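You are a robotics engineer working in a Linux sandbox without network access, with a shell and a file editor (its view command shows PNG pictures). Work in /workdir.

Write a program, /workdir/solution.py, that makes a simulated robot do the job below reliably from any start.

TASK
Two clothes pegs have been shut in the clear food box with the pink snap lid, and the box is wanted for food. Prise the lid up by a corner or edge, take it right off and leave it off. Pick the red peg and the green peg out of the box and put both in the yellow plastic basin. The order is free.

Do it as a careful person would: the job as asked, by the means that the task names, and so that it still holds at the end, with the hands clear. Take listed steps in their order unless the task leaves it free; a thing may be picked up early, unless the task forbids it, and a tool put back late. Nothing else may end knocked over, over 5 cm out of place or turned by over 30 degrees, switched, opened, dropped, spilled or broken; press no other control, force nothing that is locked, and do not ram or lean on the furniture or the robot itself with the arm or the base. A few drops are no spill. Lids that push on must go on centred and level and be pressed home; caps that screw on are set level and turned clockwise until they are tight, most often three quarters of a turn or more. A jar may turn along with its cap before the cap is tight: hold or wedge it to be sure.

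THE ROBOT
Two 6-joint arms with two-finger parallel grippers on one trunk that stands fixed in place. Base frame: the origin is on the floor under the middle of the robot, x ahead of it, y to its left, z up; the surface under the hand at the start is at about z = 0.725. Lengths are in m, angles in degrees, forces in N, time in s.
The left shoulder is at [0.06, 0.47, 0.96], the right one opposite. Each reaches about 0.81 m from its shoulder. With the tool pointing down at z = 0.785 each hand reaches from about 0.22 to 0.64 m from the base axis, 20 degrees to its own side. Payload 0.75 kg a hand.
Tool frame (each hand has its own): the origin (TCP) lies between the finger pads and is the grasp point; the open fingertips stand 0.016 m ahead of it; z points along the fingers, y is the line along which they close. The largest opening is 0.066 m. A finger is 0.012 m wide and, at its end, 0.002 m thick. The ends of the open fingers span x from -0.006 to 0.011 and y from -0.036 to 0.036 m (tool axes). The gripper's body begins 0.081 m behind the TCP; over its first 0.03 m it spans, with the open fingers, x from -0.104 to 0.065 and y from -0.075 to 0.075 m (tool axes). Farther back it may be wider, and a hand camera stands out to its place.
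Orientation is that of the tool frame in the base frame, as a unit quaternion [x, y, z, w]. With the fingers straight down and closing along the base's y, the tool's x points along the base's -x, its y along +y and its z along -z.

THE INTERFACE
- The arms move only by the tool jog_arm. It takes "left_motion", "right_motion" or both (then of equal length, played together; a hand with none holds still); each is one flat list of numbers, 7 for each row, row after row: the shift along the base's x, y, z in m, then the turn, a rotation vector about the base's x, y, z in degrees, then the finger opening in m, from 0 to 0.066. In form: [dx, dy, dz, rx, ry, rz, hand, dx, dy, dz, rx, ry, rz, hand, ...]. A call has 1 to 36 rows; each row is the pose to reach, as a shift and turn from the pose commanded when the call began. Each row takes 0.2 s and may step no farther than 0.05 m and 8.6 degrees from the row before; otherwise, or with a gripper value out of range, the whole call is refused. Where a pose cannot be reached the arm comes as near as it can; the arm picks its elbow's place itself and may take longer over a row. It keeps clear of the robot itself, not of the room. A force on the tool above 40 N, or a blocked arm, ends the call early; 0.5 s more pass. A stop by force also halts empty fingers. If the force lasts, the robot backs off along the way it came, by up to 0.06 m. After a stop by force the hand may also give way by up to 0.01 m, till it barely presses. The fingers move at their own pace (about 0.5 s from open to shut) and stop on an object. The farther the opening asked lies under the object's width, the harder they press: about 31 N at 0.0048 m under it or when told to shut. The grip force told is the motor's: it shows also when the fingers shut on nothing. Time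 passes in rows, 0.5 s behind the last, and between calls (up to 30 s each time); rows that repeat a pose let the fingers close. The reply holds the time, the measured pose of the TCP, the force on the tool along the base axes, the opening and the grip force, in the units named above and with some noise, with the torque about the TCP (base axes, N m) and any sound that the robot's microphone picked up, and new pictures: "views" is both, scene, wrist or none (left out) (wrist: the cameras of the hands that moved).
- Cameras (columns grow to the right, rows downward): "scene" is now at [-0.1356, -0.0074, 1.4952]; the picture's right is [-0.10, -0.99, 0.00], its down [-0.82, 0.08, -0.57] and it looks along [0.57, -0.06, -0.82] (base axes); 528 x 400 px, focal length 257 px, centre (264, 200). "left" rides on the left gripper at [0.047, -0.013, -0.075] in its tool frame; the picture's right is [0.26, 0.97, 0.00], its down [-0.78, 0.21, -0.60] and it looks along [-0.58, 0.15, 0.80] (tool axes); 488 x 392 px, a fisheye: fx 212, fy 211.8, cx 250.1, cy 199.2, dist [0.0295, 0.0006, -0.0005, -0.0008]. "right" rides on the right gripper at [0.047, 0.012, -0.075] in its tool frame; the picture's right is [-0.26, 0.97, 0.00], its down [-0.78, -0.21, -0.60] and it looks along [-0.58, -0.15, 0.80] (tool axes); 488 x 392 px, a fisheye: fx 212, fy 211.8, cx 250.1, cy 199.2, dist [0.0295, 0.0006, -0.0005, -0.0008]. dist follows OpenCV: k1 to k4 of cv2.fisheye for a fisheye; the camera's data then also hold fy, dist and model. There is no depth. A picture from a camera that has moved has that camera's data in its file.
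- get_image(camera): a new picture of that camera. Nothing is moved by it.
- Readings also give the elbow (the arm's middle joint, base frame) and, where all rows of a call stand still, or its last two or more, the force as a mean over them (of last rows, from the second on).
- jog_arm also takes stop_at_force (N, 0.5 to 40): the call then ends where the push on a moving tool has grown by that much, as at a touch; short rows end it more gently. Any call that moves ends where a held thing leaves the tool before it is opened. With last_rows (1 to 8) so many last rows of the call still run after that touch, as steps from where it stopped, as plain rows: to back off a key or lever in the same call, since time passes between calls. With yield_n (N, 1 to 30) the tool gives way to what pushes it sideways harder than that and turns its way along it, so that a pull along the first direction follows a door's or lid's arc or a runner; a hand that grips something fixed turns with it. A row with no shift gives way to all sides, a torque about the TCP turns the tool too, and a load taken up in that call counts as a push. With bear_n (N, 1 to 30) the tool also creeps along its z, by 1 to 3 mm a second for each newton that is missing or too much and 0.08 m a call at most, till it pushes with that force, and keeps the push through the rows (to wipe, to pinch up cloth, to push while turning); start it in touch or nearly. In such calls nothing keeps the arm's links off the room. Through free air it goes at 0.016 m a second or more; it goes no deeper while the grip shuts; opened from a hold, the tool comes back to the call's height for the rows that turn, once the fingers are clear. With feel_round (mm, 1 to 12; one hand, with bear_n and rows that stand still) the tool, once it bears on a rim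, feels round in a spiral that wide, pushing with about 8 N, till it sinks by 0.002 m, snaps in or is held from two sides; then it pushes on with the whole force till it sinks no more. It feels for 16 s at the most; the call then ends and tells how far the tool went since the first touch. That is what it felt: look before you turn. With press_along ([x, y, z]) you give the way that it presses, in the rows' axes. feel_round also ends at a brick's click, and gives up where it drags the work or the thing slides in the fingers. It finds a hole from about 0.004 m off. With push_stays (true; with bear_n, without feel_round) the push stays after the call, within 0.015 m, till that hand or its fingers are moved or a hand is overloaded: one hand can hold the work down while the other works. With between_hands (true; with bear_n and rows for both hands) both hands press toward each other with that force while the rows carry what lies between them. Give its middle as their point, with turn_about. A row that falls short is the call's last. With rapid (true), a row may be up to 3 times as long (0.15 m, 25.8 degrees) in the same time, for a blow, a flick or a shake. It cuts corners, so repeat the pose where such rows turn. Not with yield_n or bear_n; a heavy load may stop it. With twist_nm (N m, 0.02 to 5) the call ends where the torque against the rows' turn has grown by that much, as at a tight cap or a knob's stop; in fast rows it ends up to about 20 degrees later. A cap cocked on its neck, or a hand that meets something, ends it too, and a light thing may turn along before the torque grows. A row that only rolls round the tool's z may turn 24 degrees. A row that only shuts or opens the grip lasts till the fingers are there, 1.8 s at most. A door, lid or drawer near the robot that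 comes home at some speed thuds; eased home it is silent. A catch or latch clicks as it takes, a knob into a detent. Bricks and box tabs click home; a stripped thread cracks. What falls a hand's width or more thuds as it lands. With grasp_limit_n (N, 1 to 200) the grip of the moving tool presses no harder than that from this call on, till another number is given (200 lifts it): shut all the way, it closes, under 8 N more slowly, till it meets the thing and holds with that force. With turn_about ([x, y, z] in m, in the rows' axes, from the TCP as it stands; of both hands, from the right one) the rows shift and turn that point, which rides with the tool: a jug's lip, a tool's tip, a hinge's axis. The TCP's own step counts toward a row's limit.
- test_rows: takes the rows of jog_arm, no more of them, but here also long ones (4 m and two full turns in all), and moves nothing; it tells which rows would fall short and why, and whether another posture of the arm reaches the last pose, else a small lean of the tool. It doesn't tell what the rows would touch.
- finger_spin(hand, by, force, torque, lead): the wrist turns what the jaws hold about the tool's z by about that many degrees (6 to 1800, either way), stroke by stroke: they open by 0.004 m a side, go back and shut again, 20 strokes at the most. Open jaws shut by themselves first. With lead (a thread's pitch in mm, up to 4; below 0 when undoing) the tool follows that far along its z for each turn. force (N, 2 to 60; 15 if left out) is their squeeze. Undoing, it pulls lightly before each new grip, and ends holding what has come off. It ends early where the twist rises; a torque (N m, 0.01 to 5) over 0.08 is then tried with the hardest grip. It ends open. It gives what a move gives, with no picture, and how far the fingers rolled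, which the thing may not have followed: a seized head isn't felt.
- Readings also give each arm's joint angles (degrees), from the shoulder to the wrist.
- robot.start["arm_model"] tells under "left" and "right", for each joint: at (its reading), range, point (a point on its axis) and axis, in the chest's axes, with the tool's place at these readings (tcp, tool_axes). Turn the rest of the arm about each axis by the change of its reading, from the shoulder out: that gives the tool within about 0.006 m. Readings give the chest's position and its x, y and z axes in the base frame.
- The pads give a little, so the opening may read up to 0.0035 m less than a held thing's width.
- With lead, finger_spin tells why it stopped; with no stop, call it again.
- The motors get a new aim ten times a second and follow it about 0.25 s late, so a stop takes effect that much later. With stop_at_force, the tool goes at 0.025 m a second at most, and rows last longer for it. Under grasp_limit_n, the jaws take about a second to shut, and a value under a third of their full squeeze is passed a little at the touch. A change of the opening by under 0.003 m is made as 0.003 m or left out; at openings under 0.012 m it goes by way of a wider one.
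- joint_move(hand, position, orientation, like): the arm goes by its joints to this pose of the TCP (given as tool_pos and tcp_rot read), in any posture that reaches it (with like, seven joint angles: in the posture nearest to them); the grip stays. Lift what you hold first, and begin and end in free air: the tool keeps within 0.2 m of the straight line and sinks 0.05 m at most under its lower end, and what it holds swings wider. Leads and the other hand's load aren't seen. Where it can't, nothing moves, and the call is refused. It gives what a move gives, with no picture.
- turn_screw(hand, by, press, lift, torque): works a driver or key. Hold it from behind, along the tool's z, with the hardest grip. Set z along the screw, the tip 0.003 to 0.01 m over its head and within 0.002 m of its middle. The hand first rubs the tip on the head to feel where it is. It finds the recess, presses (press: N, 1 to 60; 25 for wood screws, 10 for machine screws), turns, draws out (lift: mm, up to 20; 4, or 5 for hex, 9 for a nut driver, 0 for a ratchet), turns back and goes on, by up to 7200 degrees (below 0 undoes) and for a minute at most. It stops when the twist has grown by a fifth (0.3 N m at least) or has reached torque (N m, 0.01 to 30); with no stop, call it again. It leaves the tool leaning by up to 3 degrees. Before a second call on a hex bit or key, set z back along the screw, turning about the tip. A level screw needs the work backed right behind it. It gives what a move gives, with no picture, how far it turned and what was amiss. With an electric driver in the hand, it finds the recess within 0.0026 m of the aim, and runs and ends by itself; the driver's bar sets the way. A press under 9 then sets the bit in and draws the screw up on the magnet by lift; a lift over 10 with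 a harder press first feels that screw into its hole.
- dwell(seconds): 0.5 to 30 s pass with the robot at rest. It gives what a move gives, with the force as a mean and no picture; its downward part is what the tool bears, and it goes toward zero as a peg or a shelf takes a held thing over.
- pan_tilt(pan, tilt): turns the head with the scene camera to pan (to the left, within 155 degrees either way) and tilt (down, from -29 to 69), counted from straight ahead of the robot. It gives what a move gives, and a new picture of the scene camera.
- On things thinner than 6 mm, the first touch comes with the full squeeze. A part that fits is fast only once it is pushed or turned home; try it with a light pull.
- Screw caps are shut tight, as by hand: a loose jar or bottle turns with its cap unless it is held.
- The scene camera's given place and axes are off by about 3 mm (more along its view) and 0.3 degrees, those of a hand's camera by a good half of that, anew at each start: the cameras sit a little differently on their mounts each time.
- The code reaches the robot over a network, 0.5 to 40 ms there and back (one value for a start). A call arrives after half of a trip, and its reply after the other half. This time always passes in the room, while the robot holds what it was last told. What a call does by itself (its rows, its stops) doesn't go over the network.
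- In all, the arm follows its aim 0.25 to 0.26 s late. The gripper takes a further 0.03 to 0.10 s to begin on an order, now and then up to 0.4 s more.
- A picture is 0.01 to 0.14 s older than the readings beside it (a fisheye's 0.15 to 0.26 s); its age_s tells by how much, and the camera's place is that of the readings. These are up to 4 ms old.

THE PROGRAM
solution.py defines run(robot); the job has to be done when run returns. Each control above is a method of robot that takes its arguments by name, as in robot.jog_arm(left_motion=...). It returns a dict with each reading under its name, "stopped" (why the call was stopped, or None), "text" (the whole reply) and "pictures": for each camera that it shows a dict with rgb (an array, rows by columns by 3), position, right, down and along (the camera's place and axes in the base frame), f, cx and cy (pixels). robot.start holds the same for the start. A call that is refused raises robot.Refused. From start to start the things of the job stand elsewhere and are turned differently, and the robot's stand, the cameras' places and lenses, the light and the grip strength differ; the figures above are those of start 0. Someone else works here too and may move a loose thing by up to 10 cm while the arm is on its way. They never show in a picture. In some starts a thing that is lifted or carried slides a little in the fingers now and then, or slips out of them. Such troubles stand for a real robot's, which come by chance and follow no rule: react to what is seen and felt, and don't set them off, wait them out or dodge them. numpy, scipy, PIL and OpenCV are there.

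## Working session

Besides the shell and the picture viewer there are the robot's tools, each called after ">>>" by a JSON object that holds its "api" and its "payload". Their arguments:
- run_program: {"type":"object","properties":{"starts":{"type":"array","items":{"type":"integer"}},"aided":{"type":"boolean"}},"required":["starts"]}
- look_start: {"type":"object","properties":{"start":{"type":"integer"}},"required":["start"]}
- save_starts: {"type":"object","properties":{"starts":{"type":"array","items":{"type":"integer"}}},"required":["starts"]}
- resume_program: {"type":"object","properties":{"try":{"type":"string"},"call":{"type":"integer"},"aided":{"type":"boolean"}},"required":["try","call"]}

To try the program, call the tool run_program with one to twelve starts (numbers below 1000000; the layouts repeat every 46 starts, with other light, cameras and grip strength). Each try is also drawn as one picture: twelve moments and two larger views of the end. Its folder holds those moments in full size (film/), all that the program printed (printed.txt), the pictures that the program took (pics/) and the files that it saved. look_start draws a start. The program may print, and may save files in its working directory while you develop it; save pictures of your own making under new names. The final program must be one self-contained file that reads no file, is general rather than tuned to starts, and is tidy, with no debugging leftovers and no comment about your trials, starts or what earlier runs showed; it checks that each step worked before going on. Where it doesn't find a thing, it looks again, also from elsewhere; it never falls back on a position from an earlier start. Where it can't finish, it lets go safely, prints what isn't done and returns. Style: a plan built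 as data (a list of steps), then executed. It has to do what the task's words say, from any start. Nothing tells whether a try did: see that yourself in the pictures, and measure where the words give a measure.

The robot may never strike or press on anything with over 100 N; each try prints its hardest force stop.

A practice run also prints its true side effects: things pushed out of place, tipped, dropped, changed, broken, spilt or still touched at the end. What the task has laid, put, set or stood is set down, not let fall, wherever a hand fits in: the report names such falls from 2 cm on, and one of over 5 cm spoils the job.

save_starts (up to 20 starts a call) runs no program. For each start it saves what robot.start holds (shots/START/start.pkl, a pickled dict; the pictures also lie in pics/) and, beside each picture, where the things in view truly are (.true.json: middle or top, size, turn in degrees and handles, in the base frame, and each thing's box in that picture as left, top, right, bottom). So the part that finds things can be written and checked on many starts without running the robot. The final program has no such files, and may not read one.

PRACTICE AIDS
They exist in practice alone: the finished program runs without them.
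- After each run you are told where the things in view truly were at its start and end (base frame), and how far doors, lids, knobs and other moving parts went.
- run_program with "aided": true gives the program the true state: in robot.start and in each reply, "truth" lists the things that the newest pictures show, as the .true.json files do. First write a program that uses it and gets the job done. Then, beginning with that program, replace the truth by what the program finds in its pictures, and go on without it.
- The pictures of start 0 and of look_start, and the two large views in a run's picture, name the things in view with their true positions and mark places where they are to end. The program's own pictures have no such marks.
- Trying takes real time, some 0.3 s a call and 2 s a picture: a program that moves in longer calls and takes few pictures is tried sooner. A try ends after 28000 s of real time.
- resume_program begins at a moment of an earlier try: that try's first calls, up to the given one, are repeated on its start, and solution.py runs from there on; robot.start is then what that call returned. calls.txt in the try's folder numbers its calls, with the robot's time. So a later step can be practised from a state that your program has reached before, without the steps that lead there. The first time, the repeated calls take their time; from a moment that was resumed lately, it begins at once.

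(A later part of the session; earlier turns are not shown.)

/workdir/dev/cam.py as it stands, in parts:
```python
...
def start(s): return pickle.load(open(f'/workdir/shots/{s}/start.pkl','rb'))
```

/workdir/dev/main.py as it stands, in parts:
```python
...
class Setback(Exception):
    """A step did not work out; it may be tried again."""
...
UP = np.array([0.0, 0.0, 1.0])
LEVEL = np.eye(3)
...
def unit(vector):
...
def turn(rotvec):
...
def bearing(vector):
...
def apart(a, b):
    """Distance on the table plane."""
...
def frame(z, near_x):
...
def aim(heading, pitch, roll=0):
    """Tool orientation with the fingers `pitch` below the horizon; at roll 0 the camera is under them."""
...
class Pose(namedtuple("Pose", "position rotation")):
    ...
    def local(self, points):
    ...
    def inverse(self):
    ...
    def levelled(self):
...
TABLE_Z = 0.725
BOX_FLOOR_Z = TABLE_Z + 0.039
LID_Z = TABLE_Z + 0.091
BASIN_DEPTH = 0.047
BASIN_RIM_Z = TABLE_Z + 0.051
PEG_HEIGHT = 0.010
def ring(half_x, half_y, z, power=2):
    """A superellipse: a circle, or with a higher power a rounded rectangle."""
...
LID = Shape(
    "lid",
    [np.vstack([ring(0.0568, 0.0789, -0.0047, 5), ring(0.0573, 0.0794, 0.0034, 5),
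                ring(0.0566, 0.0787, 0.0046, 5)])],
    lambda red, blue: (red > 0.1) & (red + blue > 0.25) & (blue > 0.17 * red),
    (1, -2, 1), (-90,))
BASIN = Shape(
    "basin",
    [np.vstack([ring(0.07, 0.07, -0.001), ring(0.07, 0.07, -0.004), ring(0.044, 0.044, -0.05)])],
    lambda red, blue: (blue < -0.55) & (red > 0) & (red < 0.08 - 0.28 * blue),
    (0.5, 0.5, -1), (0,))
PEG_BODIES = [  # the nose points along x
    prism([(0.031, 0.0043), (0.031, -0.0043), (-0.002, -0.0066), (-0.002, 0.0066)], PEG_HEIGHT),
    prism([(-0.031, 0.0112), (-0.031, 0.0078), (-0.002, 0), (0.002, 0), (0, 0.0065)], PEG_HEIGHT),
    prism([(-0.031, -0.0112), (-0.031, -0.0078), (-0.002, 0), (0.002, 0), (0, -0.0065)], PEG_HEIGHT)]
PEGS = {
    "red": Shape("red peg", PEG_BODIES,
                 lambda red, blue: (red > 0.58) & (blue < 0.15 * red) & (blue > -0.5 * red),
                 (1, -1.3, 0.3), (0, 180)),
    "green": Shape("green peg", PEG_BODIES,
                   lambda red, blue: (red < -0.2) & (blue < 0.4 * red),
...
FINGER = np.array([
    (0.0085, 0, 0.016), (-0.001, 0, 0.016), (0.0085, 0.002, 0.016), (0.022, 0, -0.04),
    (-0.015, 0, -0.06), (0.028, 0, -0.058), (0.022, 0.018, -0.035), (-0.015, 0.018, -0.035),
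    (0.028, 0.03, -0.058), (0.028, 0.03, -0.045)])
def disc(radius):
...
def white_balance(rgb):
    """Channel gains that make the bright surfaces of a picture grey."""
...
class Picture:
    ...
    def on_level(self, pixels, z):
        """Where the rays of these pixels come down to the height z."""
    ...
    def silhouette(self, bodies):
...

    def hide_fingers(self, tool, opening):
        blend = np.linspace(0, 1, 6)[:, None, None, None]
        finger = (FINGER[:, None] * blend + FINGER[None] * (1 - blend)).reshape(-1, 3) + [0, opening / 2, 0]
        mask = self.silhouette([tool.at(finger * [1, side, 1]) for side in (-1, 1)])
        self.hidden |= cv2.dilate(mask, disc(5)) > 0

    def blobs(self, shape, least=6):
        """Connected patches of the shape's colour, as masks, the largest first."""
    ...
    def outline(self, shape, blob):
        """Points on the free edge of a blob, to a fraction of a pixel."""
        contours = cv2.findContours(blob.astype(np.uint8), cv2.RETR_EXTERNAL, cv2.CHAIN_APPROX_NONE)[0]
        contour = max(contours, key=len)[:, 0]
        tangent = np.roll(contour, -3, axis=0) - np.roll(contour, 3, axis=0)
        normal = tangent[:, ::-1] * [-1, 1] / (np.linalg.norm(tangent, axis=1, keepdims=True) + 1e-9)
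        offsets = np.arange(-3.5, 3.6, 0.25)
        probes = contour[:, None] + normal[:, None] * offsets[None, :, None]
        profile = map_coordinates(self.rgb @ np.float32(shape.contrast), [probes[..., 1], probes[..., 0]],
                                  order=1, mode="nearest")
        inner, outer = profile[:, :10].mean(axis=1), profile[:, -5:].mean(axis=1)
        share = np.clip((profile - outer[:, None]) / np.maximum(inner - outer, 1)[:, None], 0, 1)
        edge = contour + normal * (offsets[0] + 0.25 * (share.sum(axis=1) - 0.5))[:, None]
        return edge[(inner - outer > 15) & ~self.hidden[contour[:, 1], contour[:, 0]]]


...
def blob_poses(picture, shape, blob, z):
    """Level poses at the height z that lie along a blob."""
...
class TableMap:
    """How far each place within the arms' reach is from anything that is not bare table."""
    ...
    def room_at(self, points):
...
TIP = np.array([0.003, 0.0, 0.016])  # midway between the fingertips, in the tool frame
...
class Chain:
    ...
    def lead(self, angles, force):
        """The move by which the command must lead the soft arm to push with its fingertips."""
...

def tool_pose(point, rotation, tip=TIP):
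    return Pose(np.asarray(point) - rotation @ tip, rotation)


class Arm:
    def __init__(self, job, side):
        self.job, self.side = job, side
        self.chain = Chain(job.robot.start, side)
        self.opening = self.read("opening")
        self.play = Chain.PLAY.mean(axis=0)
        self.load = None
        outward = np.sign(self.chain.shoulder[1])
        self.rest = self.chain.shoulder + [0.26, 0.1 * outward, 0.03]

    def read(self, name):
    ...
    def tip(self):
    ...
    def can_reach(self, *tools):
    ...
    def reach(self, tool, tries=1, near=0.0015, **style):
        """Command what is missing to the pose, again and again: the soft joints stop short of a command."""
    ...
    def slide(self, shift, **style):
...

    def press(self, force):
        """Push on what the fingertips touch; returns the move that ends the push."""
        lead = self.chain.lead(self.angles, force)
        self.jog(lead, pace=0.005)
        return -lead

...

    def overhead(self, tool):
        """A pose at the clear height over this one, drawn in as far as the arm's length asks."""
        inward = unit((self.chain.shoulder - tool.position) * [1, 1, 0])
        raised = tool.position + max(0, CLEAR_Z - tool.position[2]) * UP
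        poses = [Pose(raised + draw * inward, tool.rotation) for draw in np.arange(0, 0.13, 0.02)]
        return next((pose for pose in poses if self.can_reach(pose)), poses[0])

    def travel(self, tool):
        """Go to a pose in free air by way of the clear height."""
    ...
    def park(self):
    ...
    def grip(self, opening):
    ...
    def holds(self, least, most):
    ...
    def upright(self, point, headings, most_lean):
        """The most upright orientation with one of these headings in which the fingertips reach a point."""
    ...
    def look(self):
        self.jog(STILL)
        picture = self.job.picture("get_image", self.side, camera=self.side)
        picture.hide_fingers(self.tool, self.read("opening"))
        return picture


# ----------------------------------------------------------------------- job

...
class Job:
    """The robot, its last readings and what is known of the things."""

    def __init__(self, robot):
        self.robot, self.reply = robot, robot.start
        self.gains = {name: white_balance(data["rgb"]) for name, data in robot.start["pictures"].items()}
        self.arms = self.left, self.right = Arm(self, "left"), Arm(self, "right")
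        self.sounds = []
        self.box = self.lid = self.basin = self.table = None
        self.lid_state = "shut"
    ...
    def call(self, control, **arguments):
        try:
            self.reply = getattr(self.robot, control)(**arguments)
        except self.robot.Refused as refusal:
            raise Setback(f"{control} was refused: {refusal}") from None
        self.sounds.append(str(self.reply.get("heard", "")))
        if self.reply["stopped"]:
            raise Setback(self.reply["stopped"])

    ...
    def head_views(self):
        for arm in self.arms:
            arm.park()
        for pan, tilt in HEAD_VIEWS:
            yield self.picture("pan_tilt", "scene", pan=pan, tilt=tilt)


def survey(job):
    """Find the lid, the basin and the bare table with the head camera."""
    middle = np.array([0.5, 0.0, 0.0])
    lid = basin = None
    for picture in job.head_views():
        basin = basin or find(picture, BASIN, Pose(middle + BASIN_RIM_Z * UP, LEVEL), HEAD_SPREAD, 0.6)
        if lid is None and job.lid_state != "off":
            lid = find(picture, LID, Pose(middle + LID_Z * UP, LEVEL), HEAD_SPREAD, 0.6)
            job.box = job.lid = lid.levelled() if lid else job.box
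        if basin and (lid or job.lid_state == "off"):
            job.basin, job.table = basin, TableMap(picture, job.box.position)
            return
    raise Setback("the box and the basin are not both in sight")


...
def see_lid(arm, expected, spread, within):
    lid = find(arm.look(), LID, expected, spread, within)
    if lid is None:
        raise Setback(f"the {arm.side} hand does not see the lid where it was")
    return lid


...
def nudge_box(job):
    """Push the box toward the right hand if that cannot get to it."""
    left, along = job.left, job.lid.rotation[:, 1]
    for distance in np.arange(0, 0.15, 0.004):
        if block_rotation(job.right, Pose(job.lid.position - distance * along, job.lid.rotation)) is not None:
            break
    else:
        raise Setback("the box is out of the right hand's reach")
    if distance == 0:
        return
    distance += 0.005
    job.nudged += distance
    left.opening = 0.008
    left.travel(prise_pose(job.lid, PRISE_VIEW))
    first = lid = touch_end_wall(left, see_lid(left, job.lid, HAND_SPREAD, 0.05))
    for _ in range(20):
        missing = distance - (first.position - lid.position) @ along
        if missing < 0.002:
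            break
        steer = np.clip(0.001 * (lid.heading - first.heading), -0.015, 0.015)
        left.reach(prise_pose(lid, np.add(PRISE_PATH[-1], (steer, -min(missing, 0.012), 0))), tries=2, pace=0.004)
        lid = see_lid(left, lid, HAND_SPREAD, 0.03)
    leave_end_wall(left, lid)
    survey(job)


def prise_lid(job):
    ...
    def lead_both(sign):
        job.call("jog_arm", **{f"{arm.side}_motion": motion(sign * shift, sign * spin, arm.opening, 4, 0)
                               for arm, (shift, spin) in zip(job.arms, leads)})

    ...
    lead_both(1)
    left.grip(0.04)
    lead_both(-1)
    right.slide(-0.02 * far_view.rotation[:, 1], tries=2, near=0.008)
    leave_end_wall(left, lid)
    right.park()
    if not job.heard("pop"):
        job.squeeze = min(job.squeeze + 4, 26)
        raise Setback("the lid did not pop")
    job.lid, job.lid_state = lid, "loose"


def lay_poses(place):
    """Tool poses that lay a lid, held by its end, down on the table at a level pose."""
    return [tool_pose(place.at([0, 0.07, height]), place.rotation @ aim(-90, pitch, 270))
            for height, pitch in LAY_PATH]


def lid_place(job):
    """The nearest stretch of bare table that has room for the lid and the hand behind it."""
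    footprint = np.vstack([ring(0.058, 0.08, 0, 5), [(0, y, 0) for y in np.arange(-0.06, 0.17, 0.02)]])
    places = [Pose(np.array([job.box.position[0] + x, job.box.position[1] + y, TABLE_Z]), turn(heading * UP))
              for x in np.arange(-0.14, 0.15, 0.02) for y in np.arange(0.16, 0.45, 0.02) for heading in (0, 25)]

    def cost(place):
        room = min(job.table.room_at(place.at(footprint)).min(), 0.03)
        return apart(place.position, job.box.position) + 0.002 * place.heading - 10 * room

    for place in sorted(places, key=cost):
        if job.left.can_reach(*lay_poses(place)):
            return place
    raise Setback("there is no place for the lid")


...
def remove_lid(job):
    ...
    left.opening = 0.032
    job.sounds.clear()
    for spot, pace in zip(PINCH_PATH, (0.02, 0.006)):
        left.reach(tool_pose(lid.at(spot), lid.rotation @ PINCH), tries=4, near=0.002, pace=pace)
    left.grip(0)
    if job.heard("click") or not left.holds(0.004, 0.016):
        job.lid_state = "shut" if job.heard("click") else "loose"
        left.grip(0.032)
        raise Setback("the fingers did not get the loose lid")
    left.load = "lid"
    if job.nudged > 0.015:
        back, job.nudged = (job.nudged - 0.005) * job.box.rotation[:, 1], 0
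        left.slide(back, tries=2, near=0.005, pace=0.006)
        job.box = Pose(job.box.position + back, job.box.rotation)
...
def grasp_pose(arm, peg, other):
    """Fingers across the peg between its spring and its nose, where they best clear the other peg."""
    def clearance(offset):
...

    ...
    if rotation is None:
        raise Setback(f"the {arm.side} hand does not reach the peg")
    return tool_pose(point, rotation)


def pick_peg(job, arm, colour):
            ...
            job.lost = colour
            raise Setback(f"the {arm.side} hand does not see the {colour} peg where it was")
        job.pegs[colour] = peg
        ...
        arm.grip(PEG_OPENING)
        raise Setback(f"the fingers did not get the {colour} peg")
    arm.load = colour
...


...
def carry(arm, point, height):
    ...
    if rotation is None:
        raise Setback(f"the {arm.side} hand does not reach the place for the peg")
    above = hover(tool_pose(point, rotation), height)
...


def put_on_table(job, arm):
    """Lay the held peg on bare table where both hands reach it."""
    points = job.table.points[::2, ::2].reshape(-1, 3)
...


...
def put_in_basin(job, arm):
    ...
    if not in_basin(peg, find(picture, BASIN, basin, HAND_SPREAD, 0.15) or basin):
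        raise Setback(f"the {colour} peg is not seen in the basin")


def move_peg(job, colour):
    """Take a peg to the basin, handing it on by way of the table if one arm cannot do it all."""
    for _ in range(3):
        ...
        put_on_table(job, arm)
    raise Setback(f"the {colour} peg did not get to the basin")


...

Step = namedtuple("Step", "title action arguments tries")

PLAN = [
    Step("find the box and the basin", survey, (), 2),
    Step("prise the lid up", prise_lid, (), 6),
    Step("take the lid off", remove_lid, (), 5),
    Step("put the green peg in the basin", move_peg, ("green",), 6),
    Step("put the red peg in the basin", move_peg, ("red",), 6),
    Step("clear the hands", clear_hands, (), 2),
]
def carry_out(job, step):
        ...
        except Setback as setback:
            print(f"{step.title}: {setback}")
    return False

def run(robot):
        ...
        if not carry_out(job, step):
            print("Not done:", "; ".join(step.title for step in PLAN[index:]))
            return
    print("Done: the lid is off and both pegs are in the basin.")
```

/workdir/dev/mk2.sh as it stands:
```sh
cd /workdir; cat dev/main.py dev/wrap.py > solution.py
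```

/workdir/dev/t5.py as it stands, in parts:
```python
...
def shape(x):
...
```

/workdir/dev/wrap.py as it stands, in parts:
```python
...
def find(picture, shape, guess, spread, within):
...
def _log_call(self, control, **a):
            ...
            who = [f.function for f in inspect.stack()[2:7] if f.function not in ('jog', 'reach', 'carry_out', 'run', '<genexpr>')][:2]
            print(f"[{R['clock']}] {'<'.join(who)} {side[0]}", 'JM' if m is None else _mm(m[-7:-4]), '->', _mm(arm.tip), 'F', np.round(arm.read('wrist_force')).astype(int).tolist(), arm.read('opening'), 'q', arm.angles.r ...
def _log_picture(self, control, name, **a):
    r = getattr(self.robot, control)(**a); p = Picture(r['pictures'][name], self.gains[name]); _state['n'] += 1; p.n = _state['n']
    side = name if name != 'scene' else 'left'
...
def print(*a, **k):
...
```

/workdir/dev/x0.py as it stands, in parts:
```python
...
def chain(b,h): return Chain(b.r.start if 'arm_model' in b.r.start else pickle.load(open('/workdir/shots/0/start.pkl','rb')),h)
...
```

```bash
cd /workdir && cp dev/main.py dev/main_v2.py && python3 - <<'EOF'
src=open('dev/main.py').read()
head=src[:src.index('# ----------------------------------------------------------------------- job')]
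def rep(a,b):
    global head
    assert head.count(a)==1,a
    head=head.replace(a,b)
rep("(red > 0.58) & (blue < 0.15 * red) & (blue > -0.5 * red)","(red > 0.42) & (blue < 0.15 * red) & (blue > -0.45 * red)")
rep('''        contour = max(contours, key=len)[:, 0]
''','''        contour = max(contours, key=len)[:, 0]
        free = ~self.hidden[contour[:, 1], contour[:, 0]]
        if len(shape.bodies) == 1:  # dents in a convex thing's outline belong to what lies before it
            hull = cv2.convexHull(contour)
            free &= [cv2.pointPolygonTest(hull, point, True) < 2.5 for point in contour.astype(float).tolist()]
''')
rep("return edge[(inner - outer > 15) & ~self.hidden[contour[:, 1], contour[:, 0]]]","return edge[free & (inner - outer > 15)]")
rep('''    def hide_fingers(self, tool, opening):
        blend = np.linspace(0, 1, 6)[:, None, None, None]
        finger = (FINGER[:, None] * blend + FINGER[None] * (1 - blend)).reshape(-1, 3) + [0, opening / 2, 0]
        mask = self.silhouette([tool.at(finger * [1, side, 1]) for side in (-1, 1)])
        self.hidden |= cv2.dilate(mask, disc(5)) > 0
''','''    def hide(self, bodies):
        blend = np.linspace(0, 1, 6)[:, None, None, None]  # a fisheye bends the edges between corners
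        dense = [(body[:, None] * blend + body[None] * (1 - blend)).reshape(-1, 3) for body in bodies]
        self.hidden |= cv2.dilate(self.silhouette(dense), disc(5)) > 0
''')
rep('''        self.load = None
        outward''','''        self.load = None  # the name of what the fingers hold
        self.held = None  # the pose of a held peg in the tool frame
        self.sag = 0.012  # how much higher the fingertips read than they are
        outward''')
rep(head[head.index('    def press(self, force):'):head.index('    def overhead(self, tool):')],'''    def sideways_push(self):
        """How hard the hand pushes along y, by the torque on the turret, which has the least friction."""
        lever = self.tool.position - self.chain.shoulder
        return abs(np.cross(lever, self.read("wrist_force"))[2] + self.read("torque")[2]) / lever[0]

    def sink(self, tool):
        """Lower the hand to a pose and on till it touches down; tells whether it did."""
        for overrun in np.arange(0.006, 0.04, 0.007):
            goal = Pose(tool.position - overrun * UP, tool.rotation)
            self.reach(goal, pace=0.006)
            if self.tool.position[2] - goal.position[2] > 0.004:
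                return True
        return False

''')
rep('''        picture.hide_fingers(self.tool, self.read("opening"))
''','''        finger = FINGER + [0, self.read("opening") / 2, 0]
        picture.hide([self.tool.at(finger * [1, side, 1]) for side in (-1, 1)])
        if self.load in PEGS:
            picture.hide([self.tool.at(self.held.at(np.vstack(PEG_BODIES)))])
''')
rep('''def tool_pose(point, rotation, tip=TIP):
    return Pose(np.asarray(point) - rotation @ tip, rotation)
''','''def tool_pose(point, rotation, tip=TIP):
    return Pose(np.asarray(point) - rotation @ tip, rotation)


def hover(tool, height):
    """A tool pose drawn back along the fingers."""
    return Pose(tool.at([0, 0, -height]), tool.rotation)
''')
open('dev/head.py','w').write(head)
EOF
cat > dev/tail.py <<'EOF'
# ----------------------------------------------------------------------- job

HEAD_VIEWS = [(8, 52), (-20, 48), (30, 48), (0, 64)]  # pan and tilt
HEAD_SPREAD = (30, 30, 4, 3, 3, 15)  # how far off a guess may be, in millimetres and degrees
LOOSE_SPREAD = (50, 50, 40, 10, 10, 30)
HAND_SPREAD = (30, 30, 30, 6, 6, 10)
CLOSE_SPREAD = (8, 8, 8, 2, 2, 4)
BASIN_SPREAD = (30, 30, 20, 2, 2, 1)
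PEG_SPREAD = (30, 30, 30, 1.5, 1.5, 30)


class Job:
    """The robot, its last readings and what is known of the things."""

    def __init__(self, robot):
        self.robot, self.reply = robot, robot.start
        self.gains = {name: white_balance(data["rgb"]) for name, data in robot.start["pictures"].items()}
        self.arms = self.left, self.right = Arm(self, "left"), Arm(self, "right")
        self.box = self.lid = self.basin = self.table = None
        self.lid_state = "shut"  # then "loose", then "lifted"
        self.failed_prises = 0
        self.shifted = 0  # how far the box has been pushed toward the left hand
        self.pegs = {}  # where each was last seen or let go
        self.missed = {colour: [] for colour in PEGS}  # places where it has since been sought in vain

    def send(self, control, **arguments):
        """Make a call and listen for the lid."""
        try:
            reply = getattr(self.robot, control)(**arguments)
        except self.robot.Refused as refusal:
            raise Setback(f"{control} was refused: {refusal}") from None
        heard = str(reply.get("heard"))
        if self.lid_state == "shut" and "pop" in heard:
            self.lid_state = "loose"
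        elif self.lid_state == "loose" and "click" in heard:
            self.lid_state = "shut"
        return reply

    def call(self, control, **arguments):
        self.reply = self.send(control, **arguments)
        if self.reply["stopped"]:
            raise Setback(self.reply["stopped"])

    def picture(self, control, name, **arguments):
        return Picture(self.send(control, **arguments)["pictures"][name], self.gains[name])

    def head_views(self):
        for arm in self.arms:
            arm.park()
        for pan, tilt in HEAD_VIEWS:
            yield self.picture("pan_tilt", "scene", pan=pan, tilt=tilt)

    def jog_both(self, moves):
        self.call("jog_arm", **{
            f"{arm.side}_motion": np.ravel([[*(share * move), arm.opening] for share in (0.25, 0.5, 0.75, 1)]).tolist()
            for arm, move in zip(self.arms, moves)})


def survey(job):
    """Find the lid, the basin and the bare table with the head camera."""
    middle = np.array([0.5, 0.0, 0.0])
    on_box = job.lid_state != "lifted"
    height, spread = (LID_Z, HEAD_SPREAD) if on_box else (BASIN_RIM_Z, LOOSE_SPREAD)
    lid = basin = None
    for picture in job.head_views():
        basin = basin or find(picture, BASIN, Pose(middle + BASIN_RIM_Z * UP, LEVEL), HEAD_SPREAD, 0.6)
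        lid = lid or find(picture, LID, Pose(middle + height * UP, LEVEL), spread, 0.9)
        if basin and lid:
            job.box = lid.levelled() if on_box else job.box
            job.lid, job.basin, job.table = lid, basin, TableMap(picture, job.box.position)
            return
    raise Setback("the lid and the basin are not both in sight")


# ------------------------------------------------------------------- the lid
# Places are given in the lid's frame, whose y axis runs along the box toward the left hand.

WALL = unit([0, 1, -0.1])  # the outward normal of the end wall at the left hand


class Touch(namedtuple("Touch", "rotation tip")):
    """A way to hold the hand in the lid's frame, and the point of the fingers that is aimed."""

    def at(self, lid, place):
        return tool_pose(lid.at(place), lid.rotation @ self.rotation, self.tip)


def backing(heading, pitch):
    """The wide open hand with the edge of its lower pad flat against an end wall."""
    fingers = aim(heading, pitch)[:, 2]
    rotation = frame(fingers, np.cross(fingers, [0, 1, 0]))
    return Touch(rotation, np.array([0.004, -0.033 * np.sign(rotation[2, 1]), 0.016]))


# The fingers' shells slide on the box.  It is held by the pads, which stand out on the side away from the camera.
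PRISES = [Touch(frame(aim(-90 + slant, 15)[:, 2], WALL), np.array([-0.001, 0, 0.016]))
          for slant in (34, 42, -34, 26, -26, 50, -42)]
PRISE_PATH = [(-0.01, 0.14, 0.06), (0, 0.11, 0.025), (0, 0.092, -0.02), (0, 0.0755, -0.02)]
BACK_PATH = [(-0.02, -0.12, 0.07), (0, -0.10, 0.01), (0, -0.086, -0.018), (0, -0.074, -0.018)]
PINCHES = [Touch(aim(-90, 10, roll), TIP) for roll in (90, 270)]
PINCH_PATH = [(0, 0.13, 0.06), (0, 0.10, 0.004), (0, 0.072, 0.004)]
LAY_PATH = [(0.06, 22), (0.04, 30), (0.022, 38), (0.012, 44)]  # height of the fingertips, pitch


def reachable(arm, lid, touches, path):
    return [touch for touch in touches
            if arm.can_reach(arm.overhead(touch.at(lid, path[0])), *(touch.at(lid, place) for place in path))]


def first_reachable(arm, lid, touches, path):
    for touch in reachable(arm, lid, touches, path):
        return touch
    raise Setback(f"the {arm.side} hand does not reach the box")


def backings(arm, lid):
    radial = bearing(lid.at(BACK_PATH[-1]) - arm.chain.shoulder) - lid.heading
    return [backing(radial + swing, pitch) for pitch in (40, 36, 32, 28) for swing in (30, 20, 10, 0)]


def see_lid(arm, expected, spread, within):
    lid = find(arm.look(), LID, expected, spread, within)
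    if lid is None:
        raise Setback(f"the {arm.side} hand does not see the lid where it was")
    return lid


def shift_box(job, distance):
    """Push the box along its length, with the two left fingertips apart so that it goes straight."""
    left, end = job.left, -np.sign(distance)
    path = [(0, 0.11 * end, 0.05), (0, 0.10 * end, -0.03), (0, 0.074 * end + distance, -0.03)]
    push = first_reachable(left, job.lid, [Touch(aim(-90 * end, pitch, roll), TIP)
                                           for pitch in (55, 62, 48) for roll in (180, 0)], path)
    left.opening = 0.05
    left.travel(push.at(job.lid, path[0]))
    lid = see_lid(left, job.lid, HAND_SPREAD, 0.05)
    left.reach(push.at(lid, path[1]), tries=3, near=0.003, pace=0.015)
    job.shifted += distance
    left.reach(push.at(lid, path[2]), tries=2, near=0.003, pace=0.005)
    left.slide(0.015 * end * lid.rotation[:, 1])
    left.reach(hover(left.tool, 0.05))
    survey(job)


def bring_in_reach(job):
    """Push the box toward the right hand if that cannot get to it."""
    for _ in range(3):
        for distance in np.arange(0, 0.2, 0.004):
            lid = Pose(job.lid.at([0, -distance, 0]), job.lid.rotation)
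            if reachable(job.right, lid, backings(job.right, lid), BACK_PATH):
                break
        else:
            break
        if distance == 0:
            return
        shift_box(job, -distance - 0.012)
    raise Setback("the box is out of the right hand's reach")


def clamp_box(job, along, force):
    """Press the hands toward each other; returns the moves that end the pressure."""
    undo = np.zeros((2, 6))
    for _ in range(6):
        more = min(force - np.mean([arm.sideways_push() for arm in job.arms]), 10)
        if more < 2 or max(np.linalg.norm(arm.read("wrist_force")) for arm in job.arms) > 32:
            break
        leads = [arm.chain.lead(arm.angles, sign * more * along) for arm, sign in zip(job.arms, (-1, 1))]
        job.jog_both(leads)
        undo -= leads
    return undo


def prise_lid(job):
    """Clamp the box endwise between the hands and spread the left fingers under the lid's edge.

    The lower finger holds the wall down while the upper one lifts the lid.
    """
    left, right = job.arms
    if job.lid_state != "shut":
        return
    bring_in_reach(job)
    back = first_reachable(right, job.lid, backings(right, job.lid), BACK_PATH)
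    prise = first_reachable(left, job.lid, np.roll(PRISES, job.failed_prises // 2, axis=0) if False else PRISES, PRISE_PATH)
    left.opening, right.opening = 0.008, 0.066
    left.travel(prise.at(job.lid, PRISE_PATH[0]))
    right.travel(back.at(job.lid, BACK_PATH[0]))

    far_view = see_lid(right, job.lid, HAND_SPREAD, 0.05)
    right.reach(back.at(far_view, BACK_PATH[1]), tries=2, near=0.005)
    far_view = see_lid(right, far_view, CLOSE_SPREAD, 0.02)
    for place in BACK_PATH[2:]:
        right.reach(back.at(far_view, place), tries=2, near=0.003, pace=0.012)

    lid = see_lid(left, job.lid, HAND_SPREAD, 0.05)
    left.reach(prise.at(lid, PRISE_PATH[1]), tries=3, near=0.002, pace=0.012)
    lid = see_lid(left, lid, HAND_SPREAD, 0.02)
    lower = 0.003 * min(job.failed_prises, 2) * UP
    for place in PRISE_PATH[2:]:
        left.reach(prise.at(lid, place - lower), tries=3, near=0.002, pace=0.012)

    along = lid.levelled().rotation[:, 1]
    undo = clamp_box(job, along, 23 if job.failed_prises else 20)
    for opening in (0.022, 0.032, 0.044):
        if job.lid_state == "shut":
            left.grip(opening)
    job.jog_both(undo)
    left.slide(0.03 * along, tries=2, near=0.008, pace=0.01)
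    right.reach(hover(right.tool, 0.05), tries=2, near=0.015, pace=0.015)
    if job.lid_state == "shut":
        job.failed_prises += 1
        raise Setback("the lid did not pop")
    survey(job)


def return_box(job):
    if abs(job.shifted) > 0.025:
        shift_box(job, -job.shifted)


def lay_poses(place, roll):
    """Tool poses that lay a lid, held by its end, down on the table at a level pose."""
    return [tool_pose(place.at([0, 0.07, height]), place.rotation @ aim(-90, pitch, roll))
            for height, pitch in LAY_PATH]


def lid_place(job, roll):
    """The nearest stretch of bare table that has room for the lid and the hand behind it."""
    footprint = np.vstack([ring(0.058, 0.08, 0, 5), [(0, y, 0) for y in np.arange(-0.06, 0.17, 0.02)]])
    places = [Pose(np.array([job.box.position[0] + x, job.box.position[1] + y, TABLE_Z]), turn(heading * UP))
              for x in np.arange(-0.14, 0.15, 0.02) for y in np.arange(0.2, 0.45, 0.02) for heading in (0, 25)]

    def cost(place):
        room = min(job.table.room_at(place.at(footprint)).min(), 0.03)
        return apart(place.position, job.box.position) + 0.002 * place.heading - 10 * room

    for place in sorted(places, key=cost):
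        if job.left.can_reach(*lay_poses(Pose(place.position + job.left.sag * UP, place.rotation), roll)):
            return Pose(place.position + job.left.sag * UP, place.rotation)
    raise Setback("there is no place for the lid")


def lay_lid(job):
    """Set the held lid's far end on the table, then ease the grip and tip the hand out from under it."""
    left = job.left
    roll = 90 if left.tool.rotation[2, 1] > 0 else 270
    place = lid_place(job, roll)
    first, *rest = lay_poses(place, roll)
    left.reach(Pose(first.position + max(0.05, left.tip[2] - first.at(TIP)[2]) * UP, first.rotation), pace=0.025)
    left.reach(first, tries=3, near=0.003, pace=0.012)
    left.load = None
    left.grip(0.016)
    for pose in rest:
        left.reach(pose, pace=0.006)
    left.grip(0.026)
    left.slide(0.03 * place.rotation[:, 1] + 0.006 * UP, pace=0.008)


def lift_lid(job):
    """Pinch the loose lid by its end and lift it clear of the box."""
    left = job.left
    pinch = first_reachable(left, job.lid, PINCHES, PINCH_PATH)
    left.opening = 0.032
    left.travel(pinch.at(job.lid, PINCH_PATH[0]))
    lid = see_lid(left, job.lid, HAND_SPREAD, 0.05)
    if job.lid_state == "loose":
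        left.sag = lid.position[2] - LID_Z - 0.002
    left.reach(pinch.at(lid, PINCH_PATH[1]), tries=3, near=0.002, pace=0.02)
    left.reach(pinch.at(lid, PINCH_PATH[2]), tries=3, near=0.002, pace=0.006)
    left.grip(0)
    if job.lid_state == "shut" or not left.holds(0.004, 0.016):
        left.grip(0.032)
        raise Setback("the fingers did not get the loose lid")
    left.load, job.lid_state = "lid", "lifted"
    left.slide(0.06 * UP, tries=2, near=0.01, pace=0.01)


def lid_is_off(job):
    x, y, _ = np.abs(job.box.local(job.lid.position))
    return job.lid_state == "lifted" and (x > 0.13 or y > 0.17 or job.lid.position[2] < BOX_FLOOR_Z + 0.01)


def remove_lid(job):
    if not job.left.load:
        prise_lid(job)
        if lid_is_off(job):
            return
        lift_lid(job)
    lay_lid(job)
    survey(job)
    if not lid_is_off(job):
        raise Setback("the lid is still at the box")


# ------------------------------------------------------------------ the pegs

EASY_LEAN, BASIN_LEAN, MOST_LEAN = 15, 33, 45


def near_headings(heading):
    return [heading + change for change in (0, 30, -30, 60, -60, 90, -90)]


def box_floor(job):
    return job.box.position + (BOX_FLOOR_Z - LID_Z) * UP


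def basin_floor(basin):
    return basin.position - BASIN_DEPTH * UP


def serves(arm, point, lean):
    return arm.upright(point, near_headings(0), lean) is not None


def nearest_arm(job, point):
    return min(job.arms, key=lambda arm: apart(arm.chain.shoulder, point))


def patches(picture, colour, z, near):
    """Rough poses of the patches of a peg's colour that are no larger than a peg, the nearest first."""
    found = []
    for blob in picture.blobs(PEGS[colour], least=3 if picture.fisheye is None else 25):
        points = picture.on_level(np.argwhere(blob)[:, ::-1], z)
        if np.ptp(points, axis=0).max() < 0.1:
            found.append(blob_poses(picture, PEGS[colour], blob, z)[0])
    return sorted(found, key=lambda peg: apart(peg.position, near))


def expect_peg(job, colour):
    """Where to look for a peg: where it last was or, failing that, where the head camera sees its colour."""
    in_box = Pose(box_floor(job) + PEG_HEIGHT / 2 * UP, job.box.rotation)
    last, missed = job.pegs.get(colour, in_box), job.missed[colour]
    if not missed:
        return last

    def untried(places):
        return [place for place in places if apart(place.position, last.position) < 0.5
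                and all(apart(place.position, other) > 0.04 for other in missed)]

    for picture in job.head_views():
        for place in untried(patches(picture, colour, TABLE_Z + 0.025, last.position)):
            return place
    return (untried([Pose(basin_floor(job.basin), LEVEL), in_box]) + [last])[0]


def go_over(job, arm, point, heading, height):
    """Send a free hand to look down on a point, with the other one out of its way."""
    for other in job.arms:
        if other is not arm:
            other.park()
    rotation = arm.upright(point, near_headings((heading + 90) % 180 - 90), MOST_LEAN)
    if rotation is None:
        raise Setback(f"the {arm.side} hand does not reach there")
    arm.travel(hover(tool_pose(point, rotation), height))


def grasp_pose(arm, peg, other):
    """Fingers across the peg between its spring and its nose, where they best clear the other peg."""
    def clearance(offset):
        if other is None:
            return 0
        fingers = peg.at([(offset + x, y, 0) for x in (-0.009, 0, 0.009) for y in (-0.014, 0.014)])
        limbs = other.at([(x, side * (0.005 - min(x, 0) / 5), 0)
                          for x in np.linspace(-0.031, 0.031, 21) for side in (-1, 1)])
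        return min(0.006, min(apart(finger, limb) for finger in fingers for limb in limbs))

    offset = max((0.007, 0.01, 0.013, 0.016, 0.019), key=clearance)
    point = peg.levelled().at([offset, 0, -PEG_HEIGHT / 2])
    headings = sorted((peg.heading, peg.heading + 180), key=lambda h: -aim(h, 90)[:, 0] @ arm.tool.rotation[:, 0])
    rotation = arm.upright(point, headings, MOST_LEAN)
    if rotation is None:
        raise Setback(f"the {arm.side} hand does not reach the peg")
    return tool_pose(point, rotation)


def pick_peg(job, arm, colour, expected):
    """Come down on a peg in stages, looking anew at each, pinch it and lift it."""
    other_colour, = set(PEGS) - {colour}
    arm.opening = 0.026
    go_over(job, arm, expected.position, expected.heading, 0.12)
    peg, other = expected, None
    for height, within in ((0.08, 0.2), (0.025, 0.025), (0.025, 0.012)):
        picture = arm.look()
        peg = find(picture, PEGS[colour], peg.levelled(), PEG_SPREAD, within)
        if peg is None:
            job.missed[colour].append(expected.position)
            raise Setback(f"the {arm.side} hand does not see the {colour} peg where it was")
        job.pegs[colour], job.missed[colour] = peg, []
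        other = find(picture, PEGS[other_colour], other or peg, PEG_SPREAD, 0.07) or other
        grasp = grasp_pose(arm, peg, other)
        arm.reach(hover(grasp, height), tries=3, near=0.002, pace=0.015)
    arm.sink(grasp)
    arm.grip(0)
    if not arm.holds(0.004, 0.019):
        arm.grip(0.026)
        raise Setback(f"the fingers did not get the {colour} peg")
    arm.load, arm.held = colour, grasp.inverse().carry(peg)
    floor = BOX_FLOOR_Z if apart(peg.position, job.box.position) < 0.13 else TABLE_Z
    arm.sag = np.clip(arm.tip[2] - floor, -0.005, 0.03)
    arm.reach(hover(arm.tool, 0.085), tries=2, near=0.01, pace=0.015)


def setting_pose(arm, point, rotation):
    """The tool pose that has the middle of the held peg over a point, with the fingertips at its height."""
    return tool_pose(point + rotation @ (TIP - arm.held.position) * [1, 1, 0], rotation)


def carry(arm, point, height):
    """Take the held peg over a point at a safe height; returns the hand's orientation there."""
    rotation = arm.upright(point, near_headings(bearing(-arm.tool.rotation[:, 0])), MOST_LEAN)
    if rotation is None:
        raise Setback(f"the {arm.side} hand does not reach the place for the peg")
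    above = hover(setting_pose(arm, point, rotation), height)
    safe = max(above.position[2], LID_Z + 0.06)
    if arm.tool.position[2] < safe - 0.02:
        arm.slide((safe - arm.tool.position[2]) * UP)
    arm.reach(Pose(np.r_[above.position[:2], safe], rotation), tries=2, near=0.01, pace=0.025)
    return rotation


def set_down(job, arm, point, rotation):
    """Lower the held peg till it touches down at about this point, let go and draw back."""
    tool = setting_pose(arm, point, rotation)
    arm.reach(hover(tool, 0.03), tries=3, near=0.003, pace=0.015)
    if not arm.sink(tool):
        raise Setback("the peg did not touch down")
    job.pegs[arm.load], arm.load = arm.tool.carry(arm.held), None
    arm.grip(0.024)
    arm.reach(hover(arm.tool, 0.025), pace=0.008)
    arm.reach(hover(arm.tool, 0.09), tries=2, near=0.015)


def put_on_table(job, arm):
    """Lay the held peg on bare table where both hands reach it."""
    points = job.table.points[::2, ::2].reshape(-1, 3)
    stretch = np.max([np.linalg.norm((points - other.chain.shoulder)[:, :2], axis=1) for other in job.arms], axis=0)
    crowding = np.maximum(0.07 - job.table.room_at(points), 0)
    crowding += np.maximum(0.2 - np.linalg.norm((points - job.box.position)[:, :2], axis=1), 0)
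    spot = points[np.argmin(np.maximum(stretch, 0.58) + 0.05 * stretch + 3 * crowding)] + arm.sag * UP
    set_down(job, arm, spot, carry(arm, spot, 0.1))


def see_basin(arm, expected, within):
    picture = arm.look()
    basin = find(picture, BASIN, expected.levelled(), BASIN_SPREAD, within)
    if basin is None:
        raise Setback(f"the {arm.side} hand does not see the basin where it was")
    floor = basin_floor(basin)
    inside = {colour for colour in PEGS if colour != arm.load
              and any(apart(peg.position, floor) < 0.055 for peg in patches(picture, colour, floor[2] + 0.01, floor))}
    return basin, inside


def put_in_basin(job, arm):
    colour = arm.load
    carry(arm, basin_floor(job.basin), 0.15)
    basin, _ = see_basin(arm, job.basin, 0.05)
    rotation = carry(arm, basin_floor(basin), 0.12)
    aside = (0.012 if colour == "green" else -0.012) * rotation[:, 1] * [1, 1, 0]
    arm.reach(hover(setting_pose(arm, basin_floor(basin) + aside, rotation), 0.08), tries=2, near=0.005, pace=0.02)
    basin, _ = see_basin(arm, basin, 0.025)
    set_down(job, arm, basin_floor(basin) + aside, rotation)
    if colour not in see_basin(arm, basin, 0.1)[1]:
        raise Setback(f"the {colour} peg is not seen in the basin")


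def pegs_in_basin(job):
    arm = nearest_arm(job, job.basin.position)
    arm.opening = 0.066
    go_over(job, arm, basin_floor(job.basin), 0, 0.13)
    return see_basin(arm, job.basin, 0.05)[1]


def move_peg(job, colour):
    """Take a peg to the basin, handing it on by way of the table if one arm cannot do it all."""
    basin = basin_floor(job.basin)
    for _ in range(3):
        arm = next((arm for arm in job.arms if arm.load == colour), None)
        if arm is None:
            peg = expect_peg(job, colour)
            if apart(peg.position, basin) < 0.1 and colour in pegs_in_basin(job):
                return
            arm = next((arm for arm in job.arms if serves(arm, peg.position, EASY_LEAN) and serves(arm, basin, EASY_LEAN)),
                       nearest_arm(job, peg.position if colour not in job.relayed else basin))
            pick_peg(job, arm, colour, peg)
        if arm is nearest_arm(job, basin) or serves(arm, basin, BASIN_LEAN):
            put_in_basin(job, arm)
            return
        put_on_table(job, arm)
    raise Setback(f"the {colour} peg did not get to the basin")


def check_pegs(job):
    """Look into the basin once more and fetch a peg that is not there."""
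    for colour in set(PEGS) - pegs_in_basin(job):
        move_peg(job, colour)
        raise Setback(f"the {colour} peg had to be fetched again")


# ------------------------------------------------------------------ the plan

def clear_hands(job):
    for arm in job.arms:
        arm.park()


def regroup(job):
    """After a setback: note what was lost, draw the hands back the way they came and take a fresh look."""
    for arm in job.arms:
        if arm.load and not arm.holds(0.003, 0.02):
            if arm.load in PEGS:
                job.pegs[arm.load] = Pose(np.r_[arm.tip[:2], BOX_FLOOR_Z], LEVEL)
            arm.load = None
        if arm.load == "lid":
            return
        if arm.tip[2] < LID_Z + 0.03:
            arm.reach(hover(arm.tool, 0.05), tries=2, near=0.015, pace=0.015)
    survey(job)


def let_go(job):
    """Set down whatever is still held and draw the hands back."""
    for arm in job.arms:
        if arm.load == "lid":
            lay_lid(job)
        elif arm.load:
            put_on_table(job, arm)
    clear_hands(job)


Step = namedtuple("Step", "title action arguments tries")

PLAN = [
    Step("find the box and the basin", survey, (), 2),
    Step("prise the lid up", prise_lid, (), 7),
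    Step("push the box back", return_box, (), 3),
    Step("take the lid off", remove_lid, (), 6),
    Step("put the green peg in the basin", move_peg, ("green",), 8),
    Step("put the red peg in the basin", move_peg, ("red",), 8),
    Step("check the basin", check_pegs, (), 4),
    Step("clear the hands", clear_hands, (), 2),
]
GIVE_UP = Step("let go", let_go, (), 3)


def carry_out(job, step):
    for attempt in range(step.tries):
        try:
            if attempt:
                regroup(job)
            step.action(job, *step.arguments)
            return True
        except Setback as setback:
            print(f"{step.title}: {setback}")
    return False


def run(robot):
    job = Job(robot)
    for index, step in enumerate(PLAN):
        if not carry_out(job, step):
            carry_out(job, GIVE_UP)
            print("Not done:", "; ".join(step.title for step in PLAN[index:]))
            return
    print("Done: the lid is off and both pegs are in the basin.")
EOF
python3 - <<'EOF'
t=open('/workdir/dev/tail.py').read()
t=t.replace("np.roll(PRISES, job.failed_prises // 2, axis=0) if False else PRISES","PRISES")
t=t.replace('''            arm = next((arm for arm in job.arms if serves(arm, peg.position, EASY_LEAN) and serves(arm, basin, EASY_LEAN)),
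                       nearest_arm(job, peg.position if colour not in job.relayed else basin))
''','''            arm = nearest_arm(job, basin)
            if not serves(arm, peg.position, EASY_LEAN if apart(peg.position, job.box.position) < 0.13 else BASIN_LEAN):
                arm = nearest_arm(job, peg.position)
''')
open('/workdir/dev/main.py','w').write(open('/workdir/dev/head.py').read()+t)
w=open('/workdir/dev/wrap.py').read()
w=w.replace("r = getattr(self.robot, control)(**a); p","r = self.send(control, **a); p")
open('/workdir/dev/wrap.py','w').write(w)
EOF
rm dev/head.py dev/tail.py; python3 -m pyflakes dev/main.py 2>&1 | head; sh dev/mk2.sh; python3 -c "
import ast;ast.parse(open('/workdir/solution.py').read())"
```

```text
python3.13: No module named pyflakes
```

>>> {"api": "run_program", "payload": {"starts": [3,36], "aided": true}}

```text
start 3: the program ran to its end; ended at 305 s after 232 calls; force stops 2, the hardest at 40 N; side effects: none; picture: runs/042_start3/film.png
truly, at the start (base frame, m): food box middle [0.486, 0.05, 0.789], turned 90.0 degrees; plastic basin middle [0.524, -0.233, 0.751], turned 70.0 degrees; lid middle [0.486, 0.05, 0.816], turned 90.0 degrees; round chopping board middle [0.506, 0.05, 0.742], turned 90.0 degrees
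truly, at the end (base frame, m): food box middle [0.486, 0.04, 0.789], turned 90.0 degrees; clothes peg middle [0.526, -0.259, 0.734], turned 109.0 degrees; plastic basin middle [0.524, -0.241, 0.751], turned 71.0 degrees; clothes peg middle [0.52, -0.229, 0.734], turned 91.0 degrees; tea cup middle [0.502, -0.619, 0.781], turned 90.0 degrees; tea cup middle [0.508, -0.695, 0.781], turned 90.0 degrees; tea cup middle [0.573, -0.698, 0.781], turned 90.0 degrees; teapot lid middle [0.668, -0.666, 0.888], turned -120.0 degrees; tea tray middle [0.615, -0.55, 0.742], turned 87.0 degrees; lid middle [0.374, 0.264, 0.73], turned 88.0 degrees; teapot middle [0.67, -0.663, 0.818], turned -120.0 degrees
truly, parts that move: clothes peg jaw turns from 0 (shut) to 26 (open) degrees: -0 at the start, -0 to -0 on the way, -0 at the end; clothes peg jaw turns from 0 (shut) to 26 (open) degrees: -0 at the start, -0 to -0 on the way, -0 at the end; clothes peg jaw turns from 0 (shut) to 26 (open) degrees: -0 at the start, -0 to -0 on the way, -0 at the end; clothes peg jaw turns from 0 (shut) to 26 (open) degrees: -0 at the start, -0 to -0 on the way, -0 at the end; clothes peg jaw turns from 0 (shut) to 26 (open) degrees: -0 at the start, -0 to -0 on the way, -0 at the end; clothes peg jaw turns from 0 (shut) to 26 (open) degrees: -0 at the start, -0 to -0 on the way, -0 at the end; clothes peg jaw turns from 0 (shut) to 26 (open) degrees: -0 at the start, -0 to -0 on the way, -0 at the end; clothes peg jaw turns from 0 (shut) to 26 (open) degrees: -0 at the start, -0 to -0 on the way, -0 at the end
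put the red peg in the basin: stopped in row 1 (left hand): the force on the tool passed its limit at 40 N (the readings are from after the stop); the commanded pose is now the measured one
put the red peg in the basin: stopped in row 1 (right hand): the force on the tool passed its limit at 40 N (the readings are from after the stop); the commanded pose is now the measured one
Done: the lid is off and both pegs are in the basin.

start 36: the program ran to its end; ended at 267 s after 209 calls; force stops 7, the hardest at 40 N; side effects: food box was pushed out of place; picture: runs/042_start36/film.png
truly, at the start (base frame, m): food box middle [0.4, 0.336, 0.789], turned 90.0 degrees; plastic basin middle [0.483, -0.014, 0.751], turned -139.0 degrees; lid middle [0.4, 0.336, 0.816], turned 90.0 degrees; round chopping board middle [0.42, 0.336, 0.742], turned 90.0 degrees; clothes peg middle [0.601, 0.53, 0.73], turned 90.0 degrees; clothes peg jaw middle [0.601, 0.541, 0.73], turned to -0.0 degrees (shut 0.0, open 26.0)
truly, at the end (base frame, m): food box middle [0.399, 0.264, 0.789], turned 89.0 degrees; clothes peg middle [0.39, 0.258, 0.769], turned 89.0 degrees; plastic basin middle [0.483, -0.014, 0.751], turned -139.0 degrees; clothes peg middle [0.415, 0.278, 0.769], turned 89.0 degrees; tea cup middle [0.501, -0.519, 0.781], turned 90.0 degrees; tea cup middle [0.508, -0.595, 0.781], turned 90.0 degrees; tea cup middle [0.572, -0.598, 0.781], turned 90.0 degrees; garlic clove middle [0.485, -0.72, 0.732], turned 111.0 degrees; round chopping board middle [0.42, 0.336, 0.742], turned 90.0 degrees; lid middle [0.399, 0.264, 0.816], turned 89.0 degrees; garlic clove middle [0.526, -0.722, 0.732], turned 161.0 degrees; teapot lid middle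 [0.668, -0.566, 0.888], turned -120.0 degrees; clothes peg jaw middle [0.415, 0.288, 0.769], turned to -0.0 degrees (shut 0.0, open 26.0); stone pestle middle [0.584, -0.749, 0.8], turned 90.0 degrees; garlic clove middle [0.525, -0.756, 0.732], turned -174.0 degrees; clothes peg jaw middle [0.39, 0.268, 0.769], turned to -0.0 degrees (shut 0.0, open 26.0)
truly, parts that move: clothes peg jaw turns from 0 (shut) to 26 (open) degrees: -0 at the start, -0 to -0 on the way, -0 at the end; clothes peg jaw turns from 0 (shut) to 26 (open) degrees: -0 at the start, -0 to -0 on the way, -0 at the end; clothes peg jaw turns from 0 (shut) to 26 (open) degrees: -0 at the start, -0 to -0 on the way, -0 at the end; clothes peg jaw turns from 0 (shut) to 26 (open) degrees: -0 at the start, -0 to -0 on the way, -0 at the end; clothes peg jaw turns from 0 (shut) to 26 (open) degrees: -0 at the start, -0 to -0 on the way, -0 at the end; clothes peg jaw turns from 0 (shut) to 26 (open) degrees: -0 at the start, -0 to -0 on the way, -0 at the end
prise the lid up: stopped in row 6 (left hand): the force on the tool passed its limit at 40 N (the readings are from after the stop); the commanded pose is now the measured one
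prise the lid up: stopped in row 5 (left hand): the force on the tool passed its limit at 40 N (the readings are from after the stop); the commanded pose is now the measured one
prise the lid up: stopped in row 6 (left hand): the force on the tool passed its limit at 40 N (the readings are from after the stop); the commanded pose is now the measured one
prise the lid up: stopped in row 6 (left hand): the force on the tool passed its limit at 40 N (the readings are from after the stop); the commanded pose is now the measured one
prise the lid up: stopped in row 6 (left hand): the force on the tool passed its limit at 40 N (the readings are from after the stop); the commanded pose is now the measured one
prise the lid up: stopped in row 6 (left hand): the force on the tool passed its limit at 40 N (the readings are from after the stop); the commanded pose is now the measured one
prise the lid up: stopped in row 3 (left hand): the force on the tool passed its limit at 40 N (the readings are from after the stop); the commanded pose is now the measured one
Not done: prise the lid up; push the box back; take the lid off; put the green peg in the basin; put the red peg in the basin; check the basin; clear the hands
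```

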